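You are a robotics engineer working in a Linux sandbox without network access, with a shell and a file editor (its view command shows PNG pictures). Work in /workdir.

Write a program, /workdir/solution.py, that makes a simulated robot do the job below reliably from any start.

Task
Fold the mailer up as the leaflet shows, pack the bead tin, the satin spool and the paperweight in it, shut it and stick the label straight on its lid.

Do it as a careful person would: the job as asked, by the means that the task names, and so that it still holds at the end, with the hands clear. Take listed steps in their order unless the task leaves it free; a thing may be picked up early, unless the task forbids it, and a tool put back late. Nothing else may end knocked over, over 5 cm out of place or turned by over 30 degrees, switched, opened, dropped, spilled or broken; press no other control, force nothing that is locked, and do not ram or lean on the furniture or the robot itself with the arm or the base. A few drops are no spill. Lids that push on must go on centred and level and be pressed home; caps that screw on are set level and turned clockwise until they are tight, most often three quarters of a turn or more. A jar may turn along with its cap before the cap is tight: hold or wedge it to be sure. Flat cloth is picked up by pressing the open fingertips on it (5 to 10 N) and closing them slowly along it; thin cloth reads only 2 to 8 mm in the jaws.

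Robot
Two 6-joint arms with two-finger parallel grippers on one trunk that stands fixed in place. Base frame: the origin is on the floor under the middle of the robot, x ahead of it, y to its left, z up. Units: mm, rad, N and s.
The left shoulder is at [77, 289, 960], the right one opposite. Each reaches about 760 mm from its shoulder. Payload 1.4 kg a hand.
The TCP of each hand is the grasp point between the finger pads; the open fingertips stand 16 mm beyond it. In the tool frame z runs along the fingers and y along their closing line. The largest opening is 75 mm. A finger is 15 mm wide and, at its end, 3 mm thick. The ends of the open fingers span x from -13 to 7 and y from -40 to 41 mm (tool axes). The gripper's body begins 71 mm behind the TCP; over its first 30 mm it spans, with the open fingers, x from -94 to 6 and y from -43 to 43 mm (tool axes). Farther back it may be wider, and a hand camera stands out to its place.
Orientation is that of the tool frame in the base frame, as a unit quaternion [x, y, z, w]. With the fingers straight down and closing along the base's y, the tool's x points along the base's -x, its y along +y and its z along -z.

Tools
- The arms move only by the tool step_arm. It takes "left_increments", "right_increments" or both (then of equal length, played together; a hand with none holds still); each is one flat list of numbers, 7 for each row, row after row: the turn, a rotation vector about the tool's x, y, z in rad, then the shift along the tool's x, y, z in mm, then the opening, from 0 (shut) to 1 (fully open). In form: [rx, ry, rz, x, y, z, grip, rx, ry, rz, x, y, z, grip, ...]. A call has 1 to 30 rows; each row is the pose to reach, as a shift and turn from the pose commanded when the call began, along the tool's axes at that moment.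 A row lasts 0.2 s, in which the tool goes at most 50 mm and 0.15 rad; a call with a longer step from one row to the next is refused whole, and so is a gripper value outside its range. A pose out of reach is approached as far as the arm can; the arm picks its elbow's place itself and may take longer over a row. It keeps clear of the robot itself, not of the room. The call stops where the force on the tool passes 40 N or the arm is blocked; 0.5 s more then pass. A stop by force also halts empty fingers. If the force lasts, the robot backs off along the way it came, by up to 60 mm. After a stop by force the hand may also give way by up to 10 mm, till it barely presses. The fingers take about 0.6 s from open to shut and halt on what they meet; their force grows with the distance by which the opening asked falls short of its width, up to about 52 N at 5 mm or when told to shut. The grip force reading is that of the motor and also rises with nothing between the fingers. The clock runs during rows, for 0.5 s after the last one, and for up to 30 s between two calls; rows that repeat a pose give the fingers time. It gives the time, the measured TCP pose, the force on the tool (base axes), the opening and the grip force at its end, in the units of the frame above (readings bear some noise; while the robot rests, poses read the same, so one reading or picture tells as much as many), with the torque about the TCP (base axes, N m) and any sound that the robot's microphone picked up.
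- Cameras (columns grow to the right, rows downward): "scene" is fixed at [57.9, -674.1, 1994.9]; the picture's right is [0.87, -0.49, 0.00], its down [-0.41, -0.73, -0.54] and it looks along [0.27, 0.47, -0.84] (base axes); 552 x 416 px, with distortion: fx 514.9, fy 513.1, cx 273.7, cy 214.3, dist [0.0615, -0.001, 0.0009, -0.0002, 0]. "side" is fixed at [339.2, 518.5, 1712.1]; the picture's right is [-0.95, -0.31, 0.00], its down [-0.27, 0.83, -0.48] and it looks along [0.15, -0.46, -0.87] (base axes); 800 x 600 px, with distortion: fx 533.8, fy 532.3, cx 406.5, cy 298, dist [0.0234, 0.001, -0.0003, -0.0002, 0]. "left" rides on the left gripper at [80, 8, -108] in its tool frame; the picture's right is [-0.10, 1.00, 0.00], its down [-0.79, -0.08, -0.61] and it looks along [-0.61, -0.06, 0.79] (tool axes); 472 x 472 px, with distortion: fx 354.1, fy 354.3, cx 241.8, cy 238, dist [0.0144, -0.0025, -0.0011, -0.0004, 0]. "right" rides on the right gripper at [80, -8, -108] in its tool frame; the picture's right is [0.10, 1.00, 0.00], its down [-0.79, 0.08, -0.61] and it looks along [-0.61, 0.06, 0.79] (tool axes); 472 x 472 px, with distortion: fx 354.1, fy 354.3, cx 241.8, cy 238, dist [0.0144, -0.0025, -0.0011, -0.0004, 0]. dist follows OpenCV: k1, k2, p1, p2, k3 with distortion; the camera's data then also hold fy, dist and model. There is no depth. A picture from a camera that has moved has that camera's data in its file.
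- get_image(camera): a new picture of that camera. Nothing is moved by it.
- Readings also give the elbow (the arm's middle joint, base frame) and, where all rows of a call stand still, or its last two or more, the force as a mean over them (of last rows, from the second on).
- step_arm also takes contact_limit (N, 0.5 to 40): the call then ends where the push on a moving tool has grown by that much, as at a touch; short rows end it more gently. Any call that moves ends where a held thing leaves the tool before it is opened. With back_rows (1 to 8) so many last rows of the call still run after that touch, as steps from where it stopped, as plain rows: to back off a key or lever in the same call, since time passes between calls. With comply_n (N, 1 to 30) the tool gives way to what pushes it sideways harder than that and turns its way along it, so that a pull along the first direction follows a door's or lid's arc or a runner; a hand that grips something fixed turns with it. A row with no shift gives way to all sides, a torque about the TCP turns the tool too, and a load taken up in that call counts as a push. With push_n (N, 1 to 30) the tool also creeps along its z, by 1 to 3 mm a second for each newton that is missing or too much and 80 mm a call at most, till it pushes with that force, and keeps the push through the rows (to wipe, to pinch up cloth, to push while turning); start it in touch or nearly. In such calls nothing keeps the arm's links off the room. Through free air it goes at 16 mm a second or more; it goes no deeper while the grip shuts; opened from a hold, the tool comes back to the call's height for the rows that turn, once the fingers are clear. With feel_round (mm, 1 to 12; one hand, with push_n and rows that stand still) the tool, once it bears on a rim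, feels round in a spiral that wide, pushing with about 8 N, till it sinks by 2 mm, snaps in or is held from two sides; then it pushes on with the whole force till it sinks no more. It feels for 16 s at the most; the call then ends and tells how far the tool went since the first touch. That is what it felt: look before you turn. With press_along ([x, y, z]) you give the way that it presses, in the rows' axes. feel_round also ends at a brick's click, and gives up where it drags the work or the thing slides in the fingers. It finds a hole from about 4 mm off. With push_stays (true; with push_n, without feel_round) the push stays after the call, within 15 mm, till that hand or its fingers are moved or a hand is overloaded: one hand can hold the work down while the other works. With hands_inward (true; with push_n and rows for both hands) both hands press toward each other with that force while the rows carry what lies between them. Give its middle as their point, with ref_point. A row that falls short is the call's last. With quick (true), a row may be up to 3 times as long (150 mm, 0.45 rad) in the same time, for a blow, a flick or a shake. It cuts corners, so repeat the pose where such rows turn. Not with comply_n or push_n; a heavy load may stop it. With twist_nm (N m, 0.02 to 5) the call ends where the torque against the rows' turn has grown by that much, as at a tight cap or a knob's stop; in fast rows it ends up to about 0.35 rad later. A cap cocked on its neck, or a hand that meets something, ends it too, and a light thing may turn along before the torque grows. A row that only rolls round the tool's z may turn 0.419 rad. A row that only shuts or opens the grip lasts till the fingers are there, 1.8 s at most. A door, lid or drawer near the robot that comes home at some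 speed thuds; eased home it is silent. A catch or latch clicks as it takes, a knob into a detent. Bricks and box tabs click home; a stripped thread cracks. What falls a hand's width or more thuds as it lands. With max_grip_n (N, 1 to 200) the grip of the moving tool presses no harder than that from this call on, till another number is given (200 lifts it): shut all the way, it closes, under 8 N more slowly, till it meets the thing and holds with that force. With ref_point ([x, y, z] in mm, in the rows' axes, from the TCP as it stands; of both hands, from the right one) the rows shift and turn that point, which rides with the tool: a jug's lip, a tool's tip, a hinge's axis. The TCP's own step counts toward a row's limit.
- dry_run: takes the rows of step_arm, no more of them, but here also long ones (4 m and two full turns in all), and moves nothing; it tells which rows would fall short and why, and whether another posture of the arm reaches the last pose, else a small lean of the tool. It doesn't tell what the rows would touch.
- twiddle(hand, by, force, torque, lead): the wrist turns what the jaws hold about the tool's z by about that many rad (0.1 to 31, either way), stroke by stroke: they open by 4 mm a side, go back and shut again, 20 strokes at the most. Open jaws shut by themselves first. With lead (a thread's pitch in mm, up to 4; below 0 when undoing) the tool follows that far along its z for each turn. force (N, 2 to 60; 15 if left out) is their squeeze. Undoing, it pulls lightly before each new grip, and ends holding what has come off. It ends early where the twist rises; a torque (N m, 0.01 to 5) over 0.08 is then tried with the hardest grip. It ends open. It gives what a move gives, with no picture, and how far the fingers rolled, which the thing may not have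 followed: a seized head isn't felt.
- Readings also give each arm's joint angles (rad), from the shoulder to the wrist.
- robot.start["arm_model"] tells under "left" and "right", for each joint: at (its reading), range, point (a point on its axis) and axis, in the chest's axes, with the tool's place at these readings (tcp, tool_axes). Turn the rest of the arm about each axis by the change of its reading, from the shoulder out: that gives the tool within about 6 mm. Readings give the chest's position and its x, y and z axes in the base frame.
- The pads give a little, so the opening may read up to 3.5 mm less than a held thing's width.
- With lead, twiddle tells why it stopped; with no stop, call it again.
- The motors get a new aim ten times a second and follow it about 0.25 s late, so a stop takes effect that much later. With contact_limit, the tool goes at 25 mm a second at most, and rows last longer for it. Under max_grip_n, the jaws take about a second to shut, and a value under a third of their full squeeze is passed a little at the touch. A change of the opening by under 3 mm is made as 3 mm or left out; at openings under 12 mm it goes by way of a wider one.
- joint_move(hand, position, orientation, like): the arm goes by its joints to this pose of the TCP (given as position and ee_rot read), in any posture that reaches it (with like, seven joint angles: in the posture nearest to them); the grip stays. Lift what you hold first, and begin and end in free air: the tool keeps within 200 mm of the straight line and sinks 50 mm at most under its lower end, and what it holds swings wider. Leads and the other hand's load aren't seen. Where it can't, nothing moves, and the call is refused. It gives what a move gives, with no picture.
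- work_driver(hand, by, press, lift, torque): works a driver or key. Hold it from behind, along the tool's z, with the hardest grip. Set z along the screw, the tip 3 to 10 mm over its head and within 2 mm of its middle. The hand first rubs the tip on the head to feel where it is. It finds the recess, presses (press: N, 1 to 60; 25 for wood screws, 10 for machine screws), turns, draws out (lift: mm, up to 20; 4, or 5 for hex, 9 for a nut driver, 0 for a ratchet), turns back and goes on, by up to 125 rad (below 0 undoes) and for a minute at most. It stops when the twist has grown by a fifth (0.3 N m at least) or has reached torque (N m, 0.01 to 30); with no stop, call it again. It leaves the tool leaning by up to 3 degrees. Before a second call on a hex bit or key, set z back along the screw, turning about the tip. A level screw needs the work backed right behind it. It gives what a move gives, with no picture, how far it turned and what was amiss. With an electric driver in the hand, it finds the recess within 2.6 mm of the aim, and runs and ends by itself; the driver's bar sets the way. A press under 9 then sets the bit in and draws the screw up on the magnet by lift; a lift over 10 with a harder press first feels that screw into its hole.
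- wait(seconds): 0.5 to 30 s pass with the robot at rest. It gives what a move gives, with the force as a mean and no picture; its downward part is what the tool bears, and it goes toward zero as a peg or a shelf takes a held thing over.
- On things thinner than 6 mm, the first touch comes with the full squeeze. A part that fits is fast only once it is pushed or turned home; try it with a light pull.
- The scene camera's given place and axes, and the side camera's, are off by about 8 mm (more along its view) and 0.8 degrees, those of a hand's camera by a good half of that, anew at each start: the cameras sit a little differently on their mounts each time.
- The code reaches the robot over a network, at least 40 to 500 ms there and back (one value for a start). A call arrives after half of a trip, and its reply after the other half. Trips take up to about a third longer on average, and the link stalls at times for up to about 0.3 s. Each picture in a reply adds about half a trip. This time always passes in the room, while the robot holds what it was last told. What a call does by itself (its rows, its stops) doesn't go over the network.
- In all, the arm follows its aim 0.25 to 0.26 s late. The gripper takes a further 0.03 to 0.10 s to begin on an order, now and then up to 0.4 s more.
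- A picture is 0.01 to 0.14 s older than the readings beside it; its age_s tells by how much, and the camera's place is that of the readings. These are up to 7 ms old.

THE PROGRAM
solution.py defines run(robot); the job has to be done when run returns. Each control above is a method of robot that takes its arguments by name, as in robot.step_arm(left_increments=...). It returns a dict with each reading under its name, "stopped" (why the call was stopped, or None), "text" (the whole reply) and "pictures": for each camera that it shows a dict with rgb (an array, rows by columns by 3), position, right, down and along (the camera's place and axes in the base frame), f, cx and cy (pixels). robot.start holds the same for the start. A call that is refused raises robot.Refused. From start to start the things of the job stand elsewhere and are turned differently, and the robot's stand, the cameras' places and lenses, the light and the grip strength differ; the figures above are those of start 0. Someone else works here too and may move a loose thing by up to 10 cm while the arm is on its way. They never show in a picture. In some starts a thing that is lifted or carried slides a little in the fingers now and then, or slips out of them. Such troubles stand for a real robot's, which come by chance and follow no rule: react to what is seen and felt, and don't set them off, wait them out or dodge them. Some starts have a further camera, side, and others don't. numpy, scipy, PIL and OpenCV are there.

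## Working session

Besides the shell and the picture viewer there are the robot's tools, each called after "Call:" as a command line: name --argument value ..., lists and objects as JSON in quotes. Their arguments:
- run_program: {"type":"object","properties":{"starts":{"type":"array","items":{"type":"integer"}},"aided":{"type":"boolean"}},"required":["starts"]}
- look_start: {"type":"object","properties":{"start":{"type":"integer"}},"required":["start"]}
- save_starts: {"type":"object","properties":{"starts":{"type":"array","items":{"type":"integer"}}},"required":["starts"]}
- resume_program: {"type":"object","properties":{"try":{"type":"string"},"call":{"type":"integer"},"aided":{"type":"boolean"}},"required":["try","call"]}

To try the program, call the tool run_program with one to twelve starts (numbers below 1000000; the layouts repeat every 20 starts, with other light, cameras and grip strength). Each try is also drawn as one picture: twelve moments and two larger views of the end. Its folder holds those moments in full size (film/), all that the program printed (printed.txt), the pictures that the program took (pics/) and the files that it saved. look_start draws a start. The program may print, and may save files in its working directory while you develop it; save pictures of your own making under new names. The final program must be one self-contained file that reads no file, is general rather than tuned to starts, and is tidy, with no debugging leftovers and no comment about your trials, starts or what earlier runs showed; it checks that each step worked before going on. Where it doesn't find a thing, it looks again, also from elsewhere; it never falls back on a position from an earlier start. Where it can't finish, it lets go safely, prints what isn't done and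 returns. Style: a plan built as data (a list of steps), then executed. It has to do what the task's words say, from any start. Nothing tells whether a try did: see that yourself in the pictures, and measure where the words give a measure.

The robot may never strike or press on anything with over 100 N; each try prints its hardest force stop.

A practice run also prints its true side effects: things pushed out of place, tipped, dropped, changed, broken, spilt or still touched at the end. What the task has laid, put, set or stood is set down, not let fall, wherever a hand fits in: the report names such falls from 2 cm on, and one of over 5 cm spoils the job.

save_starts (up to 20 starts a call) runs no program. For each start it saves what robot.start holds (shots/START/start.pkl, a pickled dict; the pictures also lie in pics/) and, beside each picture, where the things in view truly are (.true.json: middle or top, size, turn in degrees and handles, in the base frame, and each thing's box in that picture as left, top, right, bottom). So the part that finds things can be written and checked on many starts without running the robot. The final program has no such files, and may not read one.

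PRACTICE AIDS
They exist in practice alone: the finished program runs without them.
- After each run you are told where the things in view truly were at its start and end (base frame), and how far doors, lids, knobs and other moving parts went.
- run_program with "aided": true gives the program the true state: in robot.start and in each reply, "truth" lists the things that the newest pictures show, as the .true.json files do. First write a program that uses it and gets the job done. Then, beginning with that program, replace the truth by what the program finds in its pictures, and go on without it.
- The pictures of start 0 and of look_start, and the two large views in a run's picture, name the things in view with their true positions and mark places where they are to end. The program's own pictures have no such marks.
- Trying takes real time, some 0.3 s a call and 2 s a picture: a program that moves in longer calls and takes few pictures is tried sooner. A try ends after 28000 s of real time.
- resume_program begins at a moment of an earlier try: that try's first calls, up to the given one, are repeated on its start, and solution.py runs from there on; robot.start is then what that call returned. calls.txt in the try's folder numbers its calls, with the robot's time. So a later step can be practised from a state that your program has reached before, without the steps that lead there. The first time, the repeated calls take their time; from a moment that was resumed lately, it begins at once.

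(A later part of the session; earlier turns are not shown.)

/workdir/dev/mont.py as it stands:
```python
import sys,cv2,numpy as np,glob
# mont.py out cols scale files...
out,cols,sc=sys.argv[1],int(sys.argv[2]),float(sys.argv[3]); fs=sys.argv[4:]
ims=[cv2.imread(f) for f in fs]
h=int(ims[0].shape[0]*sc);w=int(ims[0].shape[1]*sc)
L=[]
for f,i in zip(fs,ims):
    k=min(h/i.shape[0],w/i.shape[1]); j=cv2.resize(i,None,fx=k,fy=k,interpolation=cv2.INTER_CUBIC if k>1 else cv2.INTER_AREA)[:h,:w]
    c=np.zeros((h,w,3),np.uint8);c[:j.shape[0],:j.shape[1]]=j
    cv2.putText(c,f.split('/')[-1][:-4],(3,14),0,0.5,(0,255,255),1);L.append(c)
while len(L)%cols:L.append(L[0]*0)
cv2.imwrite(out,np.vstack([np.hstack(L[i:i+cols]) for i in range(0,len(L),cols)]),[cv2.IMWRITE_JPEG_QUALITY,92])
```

```bash
cd /workdir; grep -n get_image runs/107_start201/calls.txt | tail -16; wc -l runs/107_start201/calls.txt; ls -la --time-style=full-iso runs/107_start201 runs/107_start201/film; ls -la --time-style=full-iso runs/107_start201/pics | tail -28; cat runs/107_start201/pics/165_left.json | head -c 600; ls -la --time-style=full-iso runs/107_start200 runs/107_start202
```

```text
76:76 140.9 s get_image
77:77 141.2 s get_image
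78:78 141.5 s get_image
81:81 148.9 s get_image
85:85 157.3 s get_image
86:86 157.6 s get_image
87:87 158.0 s get_image
88:88 158.3 s get_image
105:105 215.0 s get_image
106:106 215.3 s get_image
107:107 215.7 s get_image
108:108 216.0 s get_image
133:133 295.3 s get_image
134:134 295.6 s get_image
135:135 295.9 s get_image
136:136 296.3 s get_image
136 runs/107_start201/calls.txt
runs/107_start201:
total 1468
drwxr-xr-x   4 agent agent    4096 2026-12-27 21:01:13.038565341 +0000 .
drwxr-xr-x 275 agent agent   12288 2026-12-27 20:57:07.602556371 +0000 ..
-rw-r--r--   1 agent agent    2592 1970-01-01 00:00:00.000000000 +0000 calls.txt
drwxr-xr-x   2 agent agent    4096 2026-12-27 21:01:11.822565297 +0000 film
-rw-r--r--   1 agent agent 1339191 1970-01-01 00:00:00.000000000 +0000 film.png
drwxr-xr-x   2 agent agent    4096 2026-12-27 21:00:23.599871468 +0000 pics
-rw-r--r--   1 agent agent       0 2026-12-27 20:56:25.105849034 +0000 printed.txt
-rw-r--r--   1 agent agent  133234 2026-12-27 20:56:24.787831493 +0000 solution.py

runs/107_start201/film:
total 2704
drwxr-xr-x 2 agent agent   4096 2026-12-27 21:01:11.822565297 +0000 .
drwxr-xr-x 4 agent agent   4096 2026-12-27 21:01:13.038565341 +0000 ..
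-rw-r--r-- 1 agent agent 246138 1970-01-01 00:00:00.000000000 +0000 00_0s.png
-rw-r--r-- 1 agent agent 229094 1970-01-01 00:00:00.000000000 +0000 01_18s.png
-rw-r--r-- 1 agent agent 225221 1970-01-01 00:00:00.000000000 +0000 02_42s.png
-rw-r--r-- 1 agent agent 228162 1970-01-01 00:00:00.000000000 +0000 03_60s.png
-rw-r--r-- 1 agent agent 215194 1970-01-01 00:00:00.000000000 +0000 04_84s.png
-rw-r--r-- 1 agent agent 216305 1970-01-01 00:00:00.000000000 +0000 05_102s.png
-rw-r--r-- 1 agent agent 214333 1970-01-01 00:00:00.000000000 +0000 06_132s.png
-rw-r--r-- 1 agent agent 221745 1970-01-01 00:00:00.000000000 +0000 07_149s.png
-rw-r--r-- 1 agent agent 228907 1970-01-01 00:00:00.000000000 +0000 08_185s.png
-rw-r--r-- 1 agent agent 244709 1970-01-01 00:00:00.000000000 +0000 09_216s.png
-rw-r--r-- 1 agent agent 228962 1970-01-01 00:00:00.000000000 +0000 10_272s.png
-rw-r--r-- 1 agent agent 245103 1970-01-01 00:00:00.000000000 +0000 11_297s.png
-rw-r--r-- 1 agent agent    274 1970-01-01 00:00:00.000000000 +0000 099_side.json
-rw-r--r-- 1 agent agent 623369 1970-01-01 00:00:00.000000000 +0000 099_side.png
-rw-r--r-- 1 agent agent    274 1970-01-01 00:00:00.000000000 +0000 103_left.json
-rw-r--r-- 1 agent agent 313356 1970-01-01 00:00:00.000000000 +0000 103_left.png
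-rw-r--r-- 1 agent agent    277 1970-01-01 00:00:00.000000000 +0000 108_left.json
-rw-r--r-- 1 agent agent 307479 1970-01-01 00:00:00.000000000 +0000 108_left.png
-rw-r--r-- 1 agent agent    277 1970-01-01 00:00:00.000000000 +0000 109_right.json
-rw-r--r-- 1 agent agent 321258 1970-01-01 00:00:00.000000000 +0000 109_right.png
-rw-r--r-- 1 agent agent    274 1970-01-01 00:00:00.000000000 +0000 110_scene.json
-rw-r--r-- 1 agent agent 360462 1970-01-01 00:00:00.000000000 +0000 110_scene.png
-rw-r--r-- 1 agent agent    274 1970-01-01 00:00:00.000000000 +0000 111_side.json
-rw-r--r-- 1 agent agent 623018 1970-01-01 00:00:00.000000000 +0000 111_side.png
-rw-r--r-- 1 agent agent    275 1970-01-01 00:00:00.000000000 +0000 132_left.json
-rw-r--r-- 1 agent agent 307730 1970-01-01 00:00:00.000000000 +0000 132_left.png
-rw-r--r-- 1 agent agent    278 1970-01-01 00:00:00.000000000 +0000 133_right.json
-rw-r--r-- 1 agent agent 317349 1970-01-01 00:00:00.000000000 +0000 133_right.png
-rw-r--r-- 1 agent agent    274 1970-01-01 00:00:00.000000000 +0000 134_scene.json
-rw-r--r-- 1 agent agent 359883 1970-01-01 00:00:00.000000000 +0000 134_scene.png
-rw-r--r-- 1 agent agent    274 1970-01-01 00:00:00.000000000 +0000 135_side.json
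-rw-r--r-- 1 agent agent 621425 1970-01-01 00:00:00.000000000 +0000 135_side.png
-rw-r--r-- 1 agent agent    276 1970-01-01 00:00:00.000000000 +0000 165_left.json
-rw-r--r-- 1 agent agent 309741 1970-01-01 00:00:00.000000000 +0000 165_left.png
-rw-r--r-- 1 agent agent    277 1970-01-01 00:00:00.000000000 +0000 166_right.json
-rw-r--r-- 1 agent agent 316980 1970-01-01 00:00:00.000000000 +0000 166_right.png
-rw-r--r-- 1 agent agent    273 1970-01-01 00:00:00.000000000 +0000 167_scene.json
-rw-r--r-- 1 agent agent 360018 1970-01-01 00:00:00.000000000 +0000 167_scene.png
-rw-r--r-- 1 agent agent    274 1970-01-01 00:00:00.000000000 +0000 168_side.json
-rw-r--r-- 1 agent agent 622112 1970-01-01 00:00:00.000000000 +0000 168_side.png
{"position": [198.4, 403.7, 1122.2], "right": [0.9226, 0.3308, 0.1983], "down": [0.0152, -0.545, 0.8382], "along": [0.3855, -0.7703, -0.5079], "f": 354.1, "cx": 241.8, "cy": 238.0, "fy": 354.3, "dist": [0.0144, -0.0025, -0.0011, -0.0004, 0], "model": "radial", "age_s": 0.027}runs/107_start200:
total 1484
drwxr-xr-x   4 agent agent    4096 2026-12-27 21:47:06.322665972 +0000 .
drwxr-xr-x 275 agent agent   12288 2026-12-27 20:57:07.602556371 +0000 ..
-rw-r--r--   1 agent agent   21409 1970-01-01 00:00:00.000000000 +0000 calls.txt
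drwxr-xr-x   2 agent agent    4096 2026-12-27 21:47:05.986665959 +0000 film
-rw-r--r--   1 agent agent 1313844 1970-01-01 00:00:00.000000000 +0000 film.png
drwxr-xr-x   2 agent agent   20480 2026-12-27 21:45:58.860222724 +0000 pics
-rw-r--r--   1 agent agent     132 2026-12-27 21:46:13.586664044 +0000 printed.txt
-rw-r--r--   1 agent agent  133234 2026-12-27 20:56:42.593976791 +0000 solution.py

runs/107_start202:
total 1524
drwxr-xr-x   4 agent agent    4096 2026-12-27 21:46:57.690665656 +0000 .
drwxr-xr-x 275 agent agent   12288 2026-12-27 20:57:07.602556371 +0000 ..
-rw-r--r--   1 agent agent   20427 1970-01-01 00:00:00.000000000 +0000 calls.txt
drwxr-xr-x   2 agent agent    4096 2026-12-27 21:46:57.538665651 +0000 film
-rw-r--r--   1 agent agent 1357120 1970-01-01 00:00:00.000000000 +0000 film.png
drwxr-xr-x   2 agent agent   20480 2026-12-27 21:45:49.357484161 +0000 pics
-rw-r--r--   1 agent agent      49 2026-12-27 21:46:06.422663782 +0000 printed.txt
-rw-r--r--   1 agent agent  133234 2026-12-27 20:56:27.813675282 +0000 solution.py
```

View /workdir/runs/107_start201/film.png

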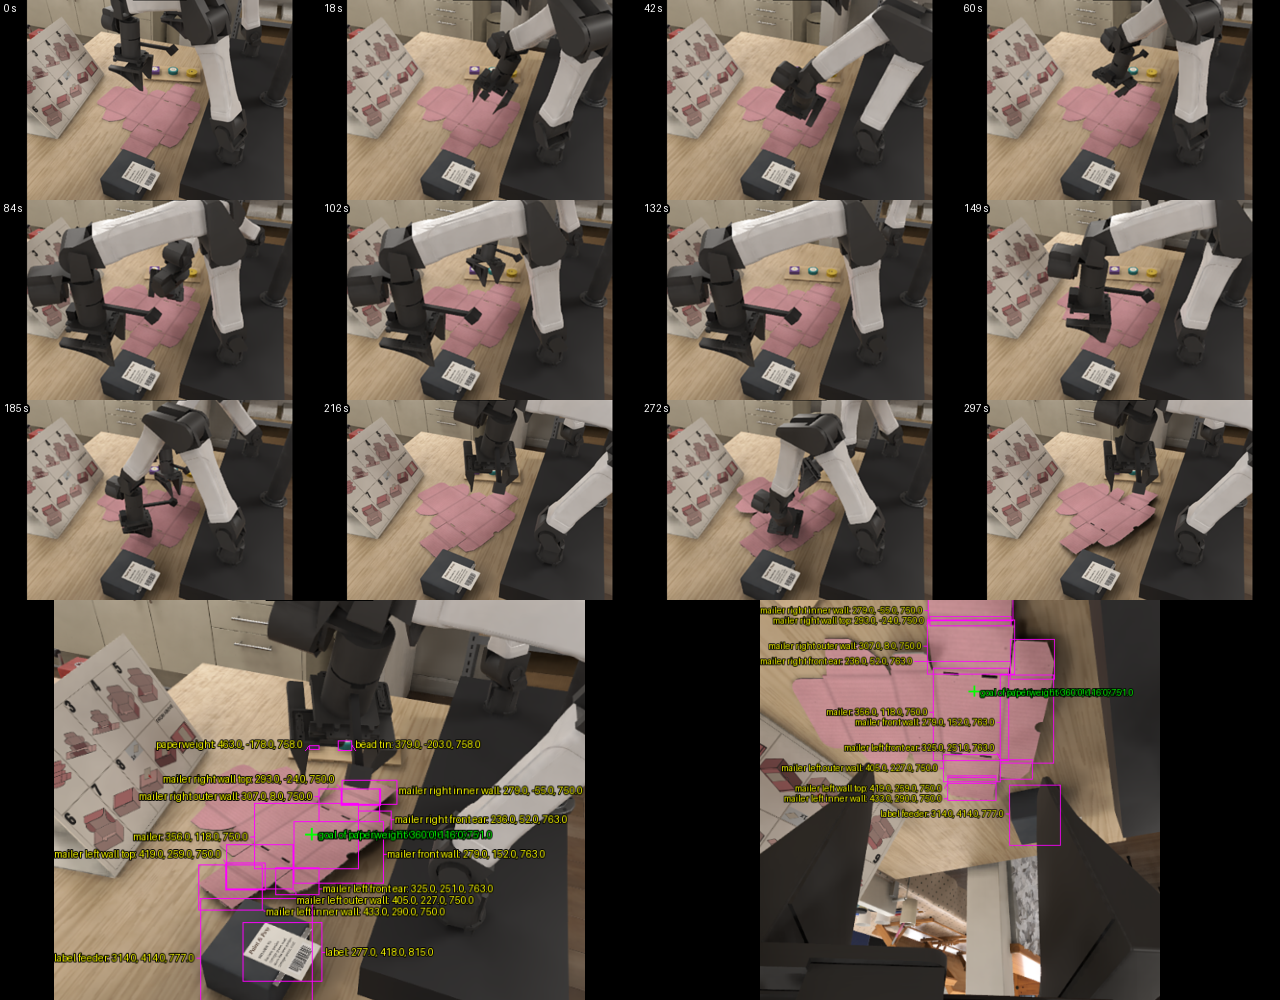

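```bash
cd /workdir; cat src/34_find.py; cat runs/107_start203/printed.txt; ls runs/107_start203/pics | tail -60 | grep png | tr '\n' ' '; ls runs/107_start203/film runs/107_start205/film runs/107_start211/film
```

```text
# ---------------------------------------------------------------- finding things

BOARD, ITEM, FEEDER = 9.0, 18.0, 75.0       # heights
ROUND = [(cosd(a), sind(a)) for a in range(0, 360, 15)]
ROUND_ABOUT = 90 * np.array([(0, 0, 0), -Y, X, -X, Y])
ITEMS = {"paperweight": 24 * np.array([(1, 1), (1, -1), (-1, -1), (-1, 1)]), "satin spool": 25 * np.array(ROUND), "bead tin": 24 * np.array(ROUND)}
LABEL = np.array([(45, 30), (45, -30), (-45, -30), (-45, 30)])
# How like each thing a pixel is, from -1 to 1 once clipped, by how much redder, bluer and lighter it is than the table.
LOOKS = {"mailer": lambda red, blue, light: (red + blue - 0.26) / 0.12,
         "table": lambda red, blue, light: (light + 0.5) / 0.2,
         "leaflet": lambda red, blue, light: np.minimum(blue - 0.1, 0.1 - red) / 0.06,
         "feeder": lambda red, blue, light: np.minimum(-light - 0.7, blue) / 0.2,
         "label": lambda red, blue, light: np.minimum((light + 0.45) / 0.2, (blue - 0.1) / 0.05),
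         "bead tin": lambda red, blue, light: (-red - 0.42) / 0.2,
         "satin spool": lambda red, blue, light: (-blue - 0.36) / 0.2,
         "paperweight": lambda red, blue, light: (blue - 0.54) / 0.15}


def likeness(camera, name):
    return np.clip(LOOKS[name](*camera.tint.transpose(2, 0, 1)), -1, 1)


def hide_robot(camera, arms):
    """Mark where the arms stand in a picture."""
    camera.free = np.ones_like(camera.lit)
    for arm in arms:
        pose = arm.pose
        body = [(x, y, z) for x in (-94, 8) for y in (-62, 62) for z in (-84, -100)]
        own = np.linalg.norm((pose * arm.true_mount()).p - camera.pose.p) < 30
        for part in [finger_edges(arm.opening, side)[0] for side in (-1, 1)] + [body] if own else []:
            hull = cv2.convexHull(np.int32(camera.project(pose(part))))
            cv2.fillPoly(camera.free, [hull], 0)
            cv2.polylines(camera.free, [hull], True, 0, 14)
        centres, radii = arm_balls(arm, [(arm.q, arm.grip)])
        for centre, radius in zip(camera.pose.inv()(centres[0]), radii + 14) if not own else []:
            if centre[2] > 100:
                cv2.circle(camera.free, camera.pixels(centre).astype(int).tolist(), int(camera.focal[0] * radius / centre[2]), 0, -1)
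    camera.free[[0, -1]] = camera.free[:, [0, -1]] = 0


def spot(cameras, name, z, outline, yaws, rim, allowed):
    """Slide an outline over a map of what the pictures show at a height: (how well it fits at best, its pose there).
    Where no picture shows the table, a small thing counts as absent."""
    grid = level_grid(z)
    seen = np.array([camera.sample(camera.free, grid) for camera in cameras], np.float32)
    evidence = (seen * [camera.sample(likeness(camera, name), grid) for camera in cameras]).sum(axis=0)
    evidence = (evidence - 0.3 * (name not in ("mailer", "table", "leaflet"))) / (seen.sum(axis=0) + 0.3)
    half, best = int((np.linalg.norm(outline, axis=1).max() + rim) / CELL), (-np.inf,)
    for yaw in yaws:
        shape, corners = np.zeros((2 * half + 1,) * 2, np.float32), np.int32((outline @ turn(Z, yaw)[:2, :2].T / CELL + half)[:, ::-1].round())
        cv2.polylines(shape, [corners], False, -1, int(2 * rim / CELL))
        cv2.fillPoly(shape, [corners], 1)
        shape = np.where(shape > 0, 1 / np.sum(shape > 0), shape / np.sum(shape < 0)).astype(np.float32)
        score = cv2.filter2D(evidence, -1, shape, borderType=cv2.BORDER_CONSTANT) / 2
        score[~allowed(grid)] = -1
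        i, j = np.unravel_index(score.argmax(), score.shape)
        best = max(best, (score[i, j], *grid[i, j, :2], yaw))
    return best[0], flat(*best[1:], z)


def closed(outline):
    return np.vstack([outline, outline[:1]])


def fit_solid(camera, name, outline, height, pose):
    """Move an upright prism, given by its top, till its rim fits a picture: (the share of the rim that fits, its pose).
    Rounded edges may make it look smaller all round."""
    image, corners = likeness(camera, name), np.array([(x, y, z) for z in (0, -height) for x, y in outline])
    for reach in (16, 10, 6, 4):
        hull = corners[cv2.convexHull(np.float32(camera.project(pose(corners))), returnPoints=False)[:, 0]]
        sides = [(a, b) for a, b in zip(hull, np.roll(hull, -1, axis=0)) if np.linalg.norm(b - a) > 1]
        points, along = np.swapaxes([(a + (b - a) * t, unit(b - a)) for a, b in sides
                                     for t in np.linspace(0, 1, 3 + int(np.linalg.norm(b - a) / 4))[1:-1]], 0, 1)
        heights, pixels, normals = camera.steps(image, pose(points), along @ pose.R.T, (points + Z * height / 2) @ pose.R.T, reach)

        def misses(v):
            across = ((camera.project((pose * flat(*v[:3], 0))(points)) - pixels) * normals).sum(axis=1)
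            return np.r_[across[heights > 0.2] - v[3], v / 10]

        fit = least_squares(misses, np.zeros(4), loss="cauchy", f_scale=reach / 5)
        pose = pose * flat(*fit.x[:3], 0)
    return np.sum(np.abs(fit.fun[:-4]) < 2.5) / len(points), pose


def find_solid(camera, name, outline, height, near, yaws):
    """Where a picture shows a thing, within a hand's width of where it is thought to be."""
    rough = spot([camera], name, near.p[2], closed(outline), yaws, 12, lambda grid: np.linalg.norm(grid - near.p, axis=2) < 130)[1]
    share, pose = fit_solid(camera, name, outline, height, rough)
    LOG('  solid', name, round(share, 2), pose.p, round(pose.yaw, 1), solid_error(name, pose))
    if share < 0.55:
        raise Failed(f"the {name} is not to be seen where it should be")
    return pose
pack the second thing beside it: the fingers have not got the satin spool squarely
pack the second thing beside it: the satin spool is not to be seen where it should be
pack the second thing beside it: the satin spool is not to be seen where it should be
pack the second thing beside it: the satin spool is not to be seen where it should be
pack the second thing beside it: the satin spool is not to be seen where it should be
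Stopped: could not pack the second thing beside it. Not done: pack the second thing beside it; pack the third thing on top; fold the tuck flap; fold the left wing; fold the right wing; swing the lid down; press the lid home; lay the label on the lid; press the label on.
768_scene.png 769_side.png 774_right.png 777_right.png 785_left.png 786_right.png 787_scene.png 788_side.png 799_left.png 800_right.png 801_scene.png 802_side.png 806_right.png 809_right.png 818_left.png 819_right.png 820_scene.png 821_side.png 826_right.png 829_right.png 837_left.png 838_right.png 839_scene.png 840_side.png 844_right.png 847_right.png 855_left.png 856_right.png 857_scene.png 858_side.png runs/107_start203/film:
00_0s.png
01_104s.png
02_261s.png
03_572s.png
04_805s.png
05_1114s.png
06_1329s.png
07_1656s.png
08_1824s.png
09_2062s.png
10_2279s.png
11_2410s.png

runs/107_start205/film:
00_0s.png
01_104s.png
02_276s.png
03_765s.png
04_1041s.png
05_1323s.png
06_1646s.png
07_1799s.png
08_2042s.png
09_2432s.png
10_2662s.png
11_2824s.png

runs/107_start211/film:
00_0s.png
01_104s.png
02_389s.png
03_691s.png
04_939s.png
05_1219s.png
06_1590s.png
07_1833s.png
08_2027s.png
09_2290s.png
10_2518s.png
11_2567s.png
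```

```bash
cd /workdir; P=runs/107_start203/pics; ls $P | grep png | tail -48 | head -24 | tr '\n' ' '; python3 dev/mont.py /tmp/a.png 3 1 $(ls $P/*_right.png | tail -14 | head -9); ls $P/*_right.png | tail -14 | head -9; P=runs/107_start205/pics;  ls $P | grep png | tail -22 | tr '\n' ' '; P=runs/107_start211/pics;  ls $P | grep png | tail -60 | tr '\n' ' '
```

```text
699_scene.png 700_side.png 712_left.png 713_right.png 714_scene.png 715_side.png 719_right.png 722_right.png 726_right.png 738_right.png 742_left.png 743_right.png 744_scene.png 745_side.png 750_right.png 754_right.png 766_left.png 767_right.png 768_scene.png 769_side.png 774_right.png 777_right.png 785_left.png 786_right.png runs/107_start203/pics/767_right.png
runs/107_start203/pics/774_right.png
runs/107_start203/pics/777_right.png
runs/107_start203/pics/786_right.png
runs/107_start203/pics/800_right.png
runs/107_start203/pics/806_right.png
runs/107_start203/pics/809_right.png
runs/107_start203/pics/819_right.png
runs/107_start203/pics/826_right.png
875_side.png 897_left.png 898_right.png 899_scene.png 900_side.png 922_left.png 923_right.png 924_scene.png 925_side.png 937_left.png 938_right.png 939_scene.png 940_side.png 962_left.png 963_right.png 964_scene.png 965_side.png 975_left.png 976_right.png 977_scene.png 978_side.png 982_left.png 743_right.png 746_right.png 758_right.png 762_left.png 763_right.png 764_scene.png 765_side.png 770_right.png 774_right.png 785_right.png 789_left.png 790_right.png 791_scene.png 792_side.png 797_right.png 800_right.png 811_right.png 815_left.png 816_right.png 817_scene.png 818_side.png 829_left.png 830_right.png 831_scene.png 832_side.png 856_left.png 857_right.png 858_scene.png 859_side.png 883_left.png 884_right.png 885_scene.png 886_side.png 908_left.png 909_right.png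 910_scene.png 911_side.png 922_left.png 923_right.png 924_scene.png 925_side.png 950_left.png 951_right.png 952_scene.png 953_side.png 962_left.png 963_right.png 964_scene.png 965_side.png 973_left.png 974_right.png 975_scene.png 976_side.png 985_left.png 986_right.png 987_scene.png 988_side.png 997_left.png 998_right.png 999_scene.png 
```

View /tmp/a.png

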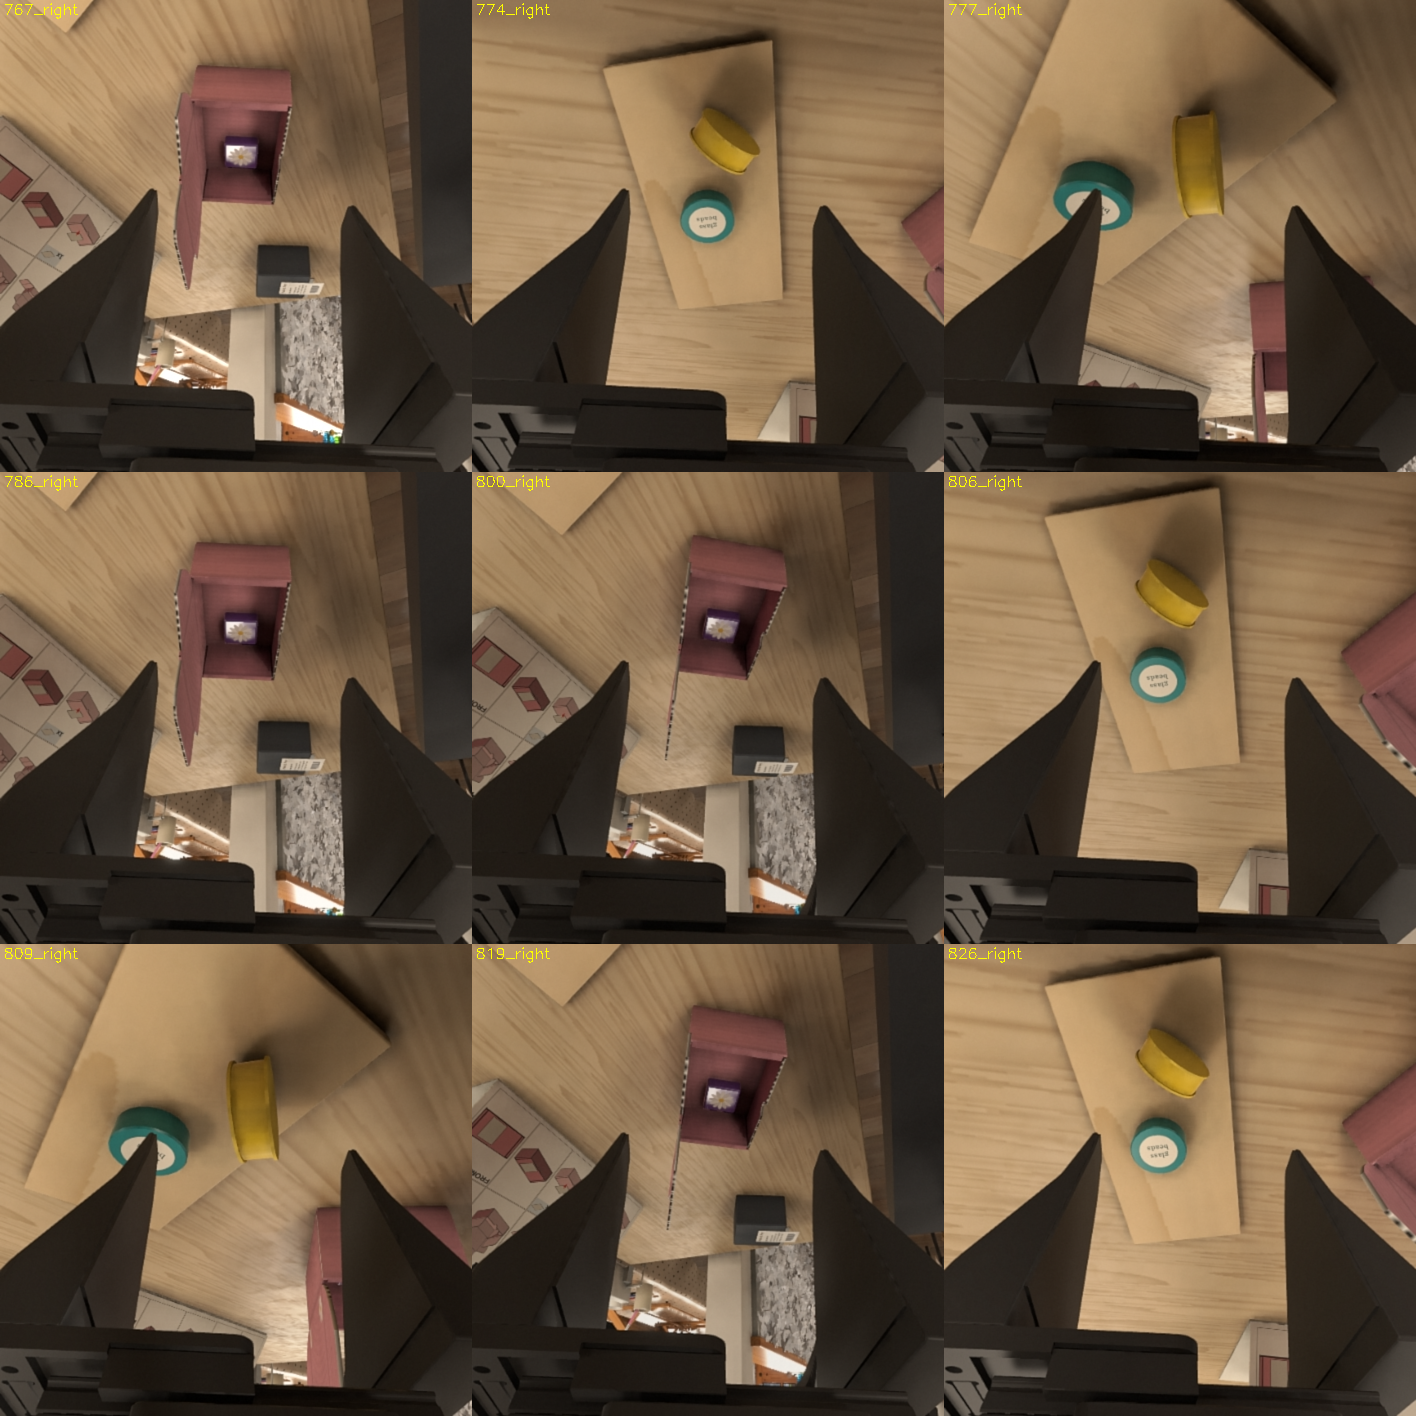

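```bash
cd /workdir; P=runs/107_start203/pics; Q=runs/107_start200/pics; ls $Q | grep _right.png | tail -32 | tr '\n' ' '; python3 dev/mont.py /tmp/a.png 3 1 $P/719_right.png $P/722_right.png $P/726_right.png $P/738_right.png $P/750_right.png $P/754_right.png; cat $P/754_right.json; echo; cat src/20_arm.py | sed -n 1,400p | grep -n "def " ; grep -n "def reach" -A28 src/50_moves.py; grep -n "def let_go" -A22 src/*.py; grep -n "^STOOP\|STOOP =" src/*.py
```

```text
548_right.png 566_right.png 581_right.png 624_right.png 637_right.png 651_right.png 672_right.png 687_right.png 728_right.png 741_right.png 755_right.png 761_right.png 764_right.png 776_right.png 782_right.png 788_right.png 791_right.png 804_right.png 811_right.png 815_right.png 826_right.png 831_right.png 845_right.png 852_right.png 855_right.png 867_right.png 872_right.png 886_right.png 913_right.png 939_right.png 964_right.png 978_right.png {"position": [235.7, -362.2, 907.8], "right": [-0.9197, 0.3859, -0.0723], "down": [0.1708, 0.5591, 0.8114], "along": [0.3535, 0.7338, -0.5801], "f": 354.1, "cx": 241.8, "cy": 238.0, "fy": 354.3, "dist": [0.0144, -0.0025, -0.0011, -0.0004, 0], "model": "radial", "age_s": 0.039}
22:    def __init__(self, force=(0, 0, 0), at=(0, 0, 0), torque=(0, 0, 0)):
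25:    def wrench(self, pose):
33:    def __init__(self, pose, opening, press=Press(), angles=None, slant=0.0):
41:    def shifted(self, d):
44:    def aimed(self, off):
47:    def backed(self, distance):
54:    def __init__(self, start, name):
76:    def chain(self, q):
88:    def true_chain(self, q, drift=0.0, errors=None):
101:    def true_mount(self, errors=None):
106:    def torques(self, q, wrench):
110:    def give(self, q, wrench):
115:    def pose(self):
119:    def felt(self):
127:    def goal(self):
130:    def solve(self, poses, q=None):
149:    def posture(self, poses):
156:    def nearest(self, pose, q):
158:        def miss(q):
168:    def line(self, *stops, step=30.0, swing=7.0):
189:    def sweep(self, pose, opening=None):
194:    def sweep_joints(self, *stops, opening=None, pace=0.075):
202:    def commands(self, rows):
217:    def __init__(self, robot):
222:    def read(self, reply):
233:    def play(self, rows, **options):
258:    def move(self, arm, *stops, step=30.0, swing=7.0, **options):
261:    def press_on(self, arm, *stops, **options):
266:    def regain(self, arm):
274:    def settle(self):
287:    def picture(self, name):
src/50_moves.py:79:    def let_go(self):
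src/50_moves.py-80-        """After a mishap: stop pressing, open the fingers a little, draw the hands back and take them away."""
src/50_moves.py-81-        self.stirred.add("floor")
src/50_moves.py-82-        for way in (lambda arm: -arm.pose.R[:, 2], lambda arm: Z, lambda arm: unit(Z + arm.side * Y), lambda arm: arm.side * Y):
src/50_moves.py-83-            for arm in sorted(self.arms, key=lambda arm: arm.name == self.holder):
src/50_moves.py-84-                try:
src/50_moves.py-85-                    if arm.pose.p[2] < TABLE + 240 and not self.resting(arm):
src/50_moves.py-86-                        arm.load, here = 0.0, arm.pose
src/50_moves.py-87-                        self.press_on(arm, Press(), here, arm.opening + 14, *[here] * 3, max_grip_n=200)
src/50_moves.py-88-                        self.move(arm, here.shifted(45 * way(arm)), step=8)
src/50_moves.py-89-                    with suppress(self.robot.Refused):
src/50_moves.py-90-                        self.regain(arm)
src/50_moves.py-91-                    if not self.resting(arm):
src/50_moves.py-92-                        self.leave(arm)
src/50_moves.py-93-                except (Failed, self.robot.Refused) as trouble:
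src/50_moves.py-94-                    print(f"drawing back: {trouble}"); LOG('!!  back', trouble)
src/50_moves.py-95-        self.holder, self.down = None, 0
src/50_moves.py-96-
src/50_moves.py-97-    def crease(self, name, along=0.0):
src/50_moves.py-98-        """A crease's frame as it stands now, moved along the crease."""
src/50_moves.py-99-        return panel_poses(self.box, self.angles)[PANELS[name][0]] * CREASES[name] * Pose((0, along, 0))
src/50_moves.py-100-
src/50_moves.py-101-    def key_rows(self, arm, keys):
src/32_model.py:90:STOOP = -18                         # the lean that puts a hand's body over its fingertips
```

View /tmp/a.png

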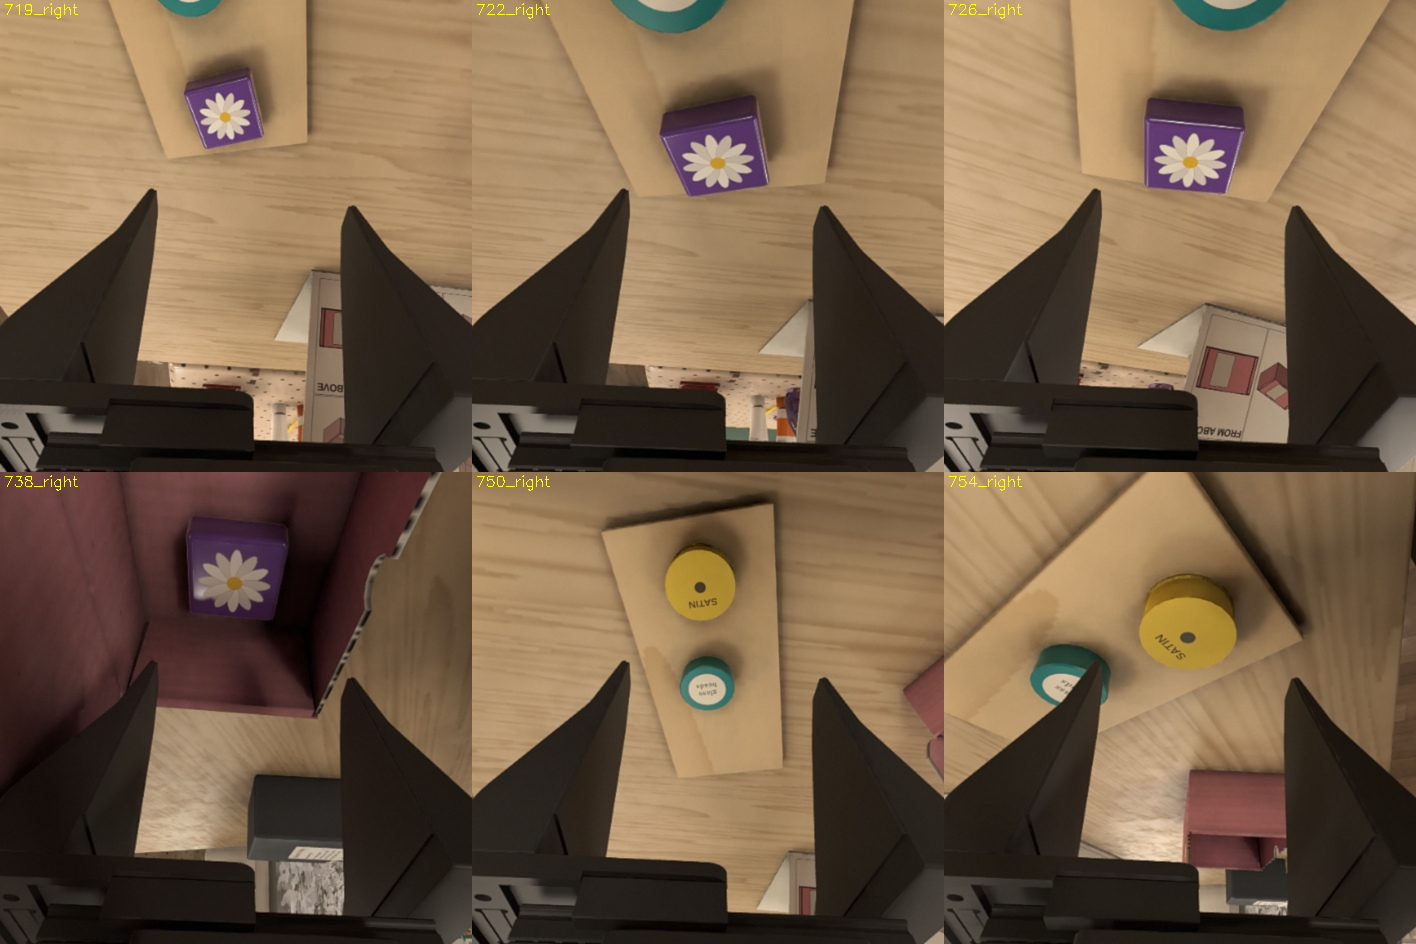

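```bash
cd /workdir; grep -l "squarely" runs/*/log.txt runs/*/printed.txt 2>/dev/null; for d in runs/106_*; do echo $d; grep -B1 -A3 -E "solid satin" $d/log.txt | grep -E "^ *(at|grip|up)|solid satin" | tail -3 | cut -c1-220; done; grep -n "def show" -A14 dev/help.py; grep -n "def reach" -A24 src/*.py; sed -n 1,20p src/20_arm.py;  sed -n 230,290p src/20_arm.py
```

```text
runs/107_start200/printed.txt
runs/107_start203/printed.txt
runs/106_start100
  solid satin spool 1.0 [ 394.7 -257.   767. ] -3.5 ('err', array([7.5, 1.9]), np.float64(5.5))
runs/106_start101
runs/106_start102
  solid satin spool 1.0 [ 461.2 -209.9  767. ] -2.0 ('err', array([2.8, 2.1]), np.float64(22.0))
runs/106_start103
  solid satin spool 1.0 [ 281.9 -241.5  767. ] 3.5 ('err', array([-0.7,  1.2]), np.float64(-10.5))
runs/106_start109
runs/106_start112
  solid satin spool 1.0 [ 535.1 -276.1  767. ] -0.7 ('err', array([-3.2, -0.6]), np.float64(23.3))
runs/106_start113
  solid satin spool 1.0 [ 378.1 -199.1  767. ] -3.3 ('err', array([2.1, 1.9]), np.float64(-21.3))
runs/106_start115
  solid satin spool 1.0 [ 343.7 -351.1  767. ] 0.6 ('err', array([-0.3,  0.9]), np.float64(0.6))
runs/106_start116
  solid satin spool 1.0 [ 224.9 -296.8  767. ] 1.8 ('err', array([ 2.9, -0.8]), np.float64(-2.2))
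  solid satin spool 1.0 [ 314.3 -288.3  767. ] 2.1 ('err', array([3.3, 0.7]), np.float64(-1.9))
runs/106_start117
  solid satin spool 1.0 [ 217.7 -196.1  767. ] -0.5 ('err', array([0.2, 0.1]), np.float64(16.5))
  solid satin spool 1.0 [ 304.1 -215.8  767. ] 1.3 ('err', array([1. , 1.9]), np.float64(18.3))
runs/106_start118
  solid satin spool 1.0 [ 346.5 -296.7  767. ] 0.5 ('err', array([1.6, 0.7]), np.float64(-1.5))
runs/106_start119
  solid satin spool 1.0 [ 295.2 -121.5  767. ] 1.8 ('err', array([1.7, 3.7]), np.float64(-6.2))
68:def show(j, tag, *arms):
69-    if tag == 'off': j.robot.mark = j.robot.n
70-    s = ''
71-    for a in arms:
72-        B = j.box.inv(); s += f" {a.name[0]} at{B(a.pose.p)} err{B.R @ (a.pose.p - a.goal.p)} felt{B.R @ a.felt} op{a.opening}"
73-    LOG(f'{j.robot.n} {tag}{s} | {hinges(j)}'.replace('[ ', '[').replace('  ', ' '))
74-def snap(j, tag, *names):
75-    out = []
76-    for n in names or ('side',):
77-        c = j.picture(n); im = c.rgb
78-        if n in j.fixed:
79-            u, v = c.at(j.fixed[n]).project(j.box((30, 0, 50))); r = c.focal[0] * 260 / np.linalg.norm(j.fixed[n].p - j.box.p); k = 236 / r
80-            im = cv2.warpAffine(im, np.array([[k, 0, 236 - k * u], [0, k, 236 - k * v]]), (472, 472), flags=cv2.INTER_CUBIC)
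81-        cv2.imwrite(f's{j.robot.n:03d}_{tag}_{n}.png', im[..., ::-1]); out.append(c)
82-    LOG(f'{j.robot.n} snap {tag} | {hinges(j)}')
src/55_shift.py:15:    def reach(self, arm, key):
src/55_shift.py-16-        """Bring the fingertips to a key along the fingers, having made up for what they miss by just before it."""
src/55_shift.py-17-        self.make_way(arm)
src/55_shift.py-18-        self.travel(arm, key.backed(45).pose, key.opening)
src/55_shift.py-19-        self.move(arm, key.backed(10).pose, key.backed(10).pose, step=10)
src/55_shift.py-20-        key = key.aimed(key.backed(10).pose.p - arm.pose.p)
src/55_shift.py-21-        self.move(arm, key.pose, key.pose, step=4)
src/55_shift.py-22-        return key
src/55_shift.py-23-
src/55_shift.py-24-    # ------------------------------------------------------------ shifting the mailer
src/55_shift.py-25-
src/55_shift.py-26-    def rim_points(self, count):
src/55_shift.py-27-        """So many points along each edge of each panel, in the mailer's frame."""
src/55_shift.py-28-        poses = panel_poses(Pose(), self.angles)
src/55_shift.py-29-        return np.vstack([poses[name](np.c_[rim + (np.roll(rim, 1, axis=0) - rim) * i / count, np.zeros(len(rim))])
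src/55_shift.py-30-                          for name in PANELS for rim in [np.array(PANELS[name][3])] for i in range(count)])
src/55_shift.py-31-
src/55_shift.py-32-    def route(self, target):
src/55_shift.py-33-        """Poses by which the mailer gets to a place, keeping to the middle of the gaps between the other things."""
src/55_shift.py-34-        points, offs = self.rim_points(12), np.array(list(product(range(-12, 21, 4), range(-24, 25, 4), [0])))
src/55_shift.py-35-        sizes, jumps = (offs ** 2).sum(axis=1), cdist(offs, offs) ** 2 / 3
src/55_shift.py-36-        totals, routes = 100.0 * sizes, [[self.box]] * len(offs)
src/55_shift.py-37-        for t in np.linspace(0, 1, 13)[1:-1]:
src/55_shift.py-38-            pose, both = self.box.towards(target, t), totals + jumps
src/55_shift.py-39-            gaps = np.array([thing.distance(pose(points) + offs[:, None]).min(axis=1) for thing in self.things.values()])


# ---------------------------------------------------------------- arms

TIP = vec(0, 0, 16)                 # the fingertips, from the TCP
PAD = vec(0, 0, -11)                # where the pads bear, from the fingertips
OPENING = 75.0
PINS = 60.0, 32.0                   # the openings of a hand that holds the mailer down
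STICTION = vec(2, 6, 4, 4, 4, 4) / 1000       # how far each joint stays behind its aim
STIFFNESS = vec(75, 75, 72, 15.5, 11, 10) * 1000    # of the motors, in N mm a rad
FLEX = vec(2, 0.8, 2.2, 5, 9, 10) / 1e6             # of the links, which the readings don't show, in rad a N mm
BACKLASH = vec(2, 1, 0, 0, 0.3, 0.3) / 1000   # how far each link stays behind its motor
# What is calibrated, as (expected value, spread): joint zeros; turn and shift of the camera's mount; turn and shift of
# the arm's foot; give of the joints under the arm's weight.
ARM_PRIOR = np.array([(0, .03)] * 3 + [(0, .07)] * 3 + [(0, .005)] * 3 + [(0, 3.5)] * 3 + [(0, .01), (-.015, .015), (0, .03)]
                     + [(0, 20)] * 3 + [(.006, .005), (.025, .012), (.13, .05), (.22, .08)]).T


class Press:
    """A force that the hand is to exert at a point given from the fingertips, in the hand's axes."""
            arm.q += np.linalg.solve(J.T @ J + np.eye(6) / 0.001 ** 2, J.T @ miss)
            arm.tcp, arm.opening, arm.squeeze = tcp, reply[arm.name + "_opening"], reply[arm.name + "_finger_force"]

    def play(self, rows, **options):
        """Play {arm: rows} together; the shorter list waits at its end."""
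        plans = {arm: arm.commands(r) for arm, r in rows.items()}
        count = max(map(len, plans.values()))
        for first in range(0, count, 30):
            args = {}
            for arm, plan in plans.items():
                part = (plan + plan[-1:] * count)[first:min(count, first + 30)]
                steps = [(arm.sent.inv() * pose, grip) for pose, grip, *_ in part]
                args[arm.name + "_increments"] = [float(v) for s, grip in steps for v in (*log_rot(s.R), *s.p, grip)]
                arm.sent, arm.grip, arm.aim, arm.drift, arm.wrench = part[-1]
            self.read(self.robot.step_arm(**args, **options))
            short = re.search(r"out of reach.*?row (\d+)", self.reply["text"])
            self.clicks += self.reply["text"].partition("heard:")[2].split("\n")[0].count("click")
            if self.reply["stopped"] or short:
                for arm in self.arms:
                    if self.reply["stopped"] and (arm in plans or arm.name in self.reply["stopped"]):
                        arm.sent, arm.aim, arm.wrench, arm.astray = arm.tcp, arm.q.copy(), np.zeros(6), True
                    elif arm in plans:
                        arm.sent, arm.grip, arm.aim, arm.drift, arm.wrench = plans[arm][np.clip(first + int(short[1]) - 2, 0, len(plans[arm]) - 1)]
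                        arm.astray = True
                if "held thing left" in str(self.reply["stopped"]):
                    raise Slipped(self.reply["stopped"])
                raise Failed(f"the arm stopped short: {self.reply['stopped'] or 'out of reach'}")

    def move(self, arm, *stops, step=30.0, swing=7.0, **options):
        self.play({arm: arm.line(*stops, step=step, swing=swing)}, **options)

    def press_on(self, arm, *stops, **options):
        """A move in which what the fingers touch may leave them."""
        with suppress(Slipped):
            self.move(arm, *stops, **options)

    def regain(self, arm):
        """After a stop, make sure of the pose that is commanded."""
        if arm.astray:
            pose = Pose(*arm.chain(np.clip(arm.q, *(arm.limits + (0.05, -0.05)).T))[:2])
            self.read(self.robot.joint_move(hand=arm.name, position=pose.p.tolist(), like=list(self.reply[arm.name + "_joint angles"]),
                                            orientation=Rotation.from_matrix(pose.R).as_quat().tolist()))
            arm.sent, arm.aim, arm.astray = pose, arm.q.copy(), False; LOG('  resync', arm.tcp.p - arm.sent.p)

    def settle(self):
        """Wait till the arms, in free air, have stopped swinging."""
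        for arm in self.arms:
            with suppress(self.robot.Refused):
                self.regain(arm)
        for _ in range(5):
            before = np.array([arm.q for arm in self.arms])
            self.read(self.robot.wait(seconds=0.6))
            if np.abs(before - [arm.q for arm in self.arms]).max() < 0.0015:
                break
        for arm in self.arms:
            if np.abs(arm.q - arm.aim).max() > 0.012: LOG('  off aim', arm.name, (arm.q - arm.aim) * 1000)

    def picture(self, name):
        return Camera(self.robot.get_image(camera=name)["pictures"][name])
```

```bash
cd /workdir; Q=runs/107_start200/pics; python3 dev/mont.py /tmp/a.png 4 0.7 $Q/788_right.png $Q/791_right.png $Q/804_right.png $Q/811_right.png $Q/815_right.png $Q/826_right.png $Q/831_right.png $Q/852_right.png; P=runs/107_start211/pics;  python3 dev/mont.py /tmp/b.png 4 0.7 $P/758_right.png $P/785_right.png $P/811_right.png $P/816_right.png $P/884_right.png $P/909_right.png $P/923_right.png $P/922_left.png $P/951_right.png $P/950_left.png $P/963_right.png $P/962_left.png; cat runs/107_start211/printed.txt;  cat runs/107_start2{07,09,10,05}/printed.txt
```

```text
Stopped: could not press the lid home. Not done: press the lid home; lay the label on the lid; press the label on.
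start the back wall: the arm stopped short: stopped in row 16 (left hand): the force on the tool passed its limit at 40 N (the readings are from after the stop); the commanded pose is now the measured one
lay the label on the lid: the arm stopped short: stopped in row 1 (left hand): the force on the tool passed its limit at 40 N (the readings are from after the stop); the commanded pose is now the measured one
The mailer is folded, packed, shut and labelled.
lift the front wall: the arm stopped short: out of reach
pack the second thing beside it: the arm stopped short: stopped in row 8 (right hand): the force on the tool passed its limit at 40 N (the readings are from after the stop); the commanded pose is now the measured one
The mailer is folded, packed, shut and labelled.
lay the label on the lid: the arm stopped short: stopped in row 1 (left hand): the force on the tool passed its limit at 40 N (the readings are from after the stop); the commanded pose is now the measured one
lay the label on the lid: the arm stopped short: stopped in row 1 (left hand): the force on the tool passed its limit at 40 N (the readings are from after the stop); the commanded pose is now the measured one
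The mailer is folded, packed, shut and labelled.
The mailer is folded, packed, shut and labelled.
```

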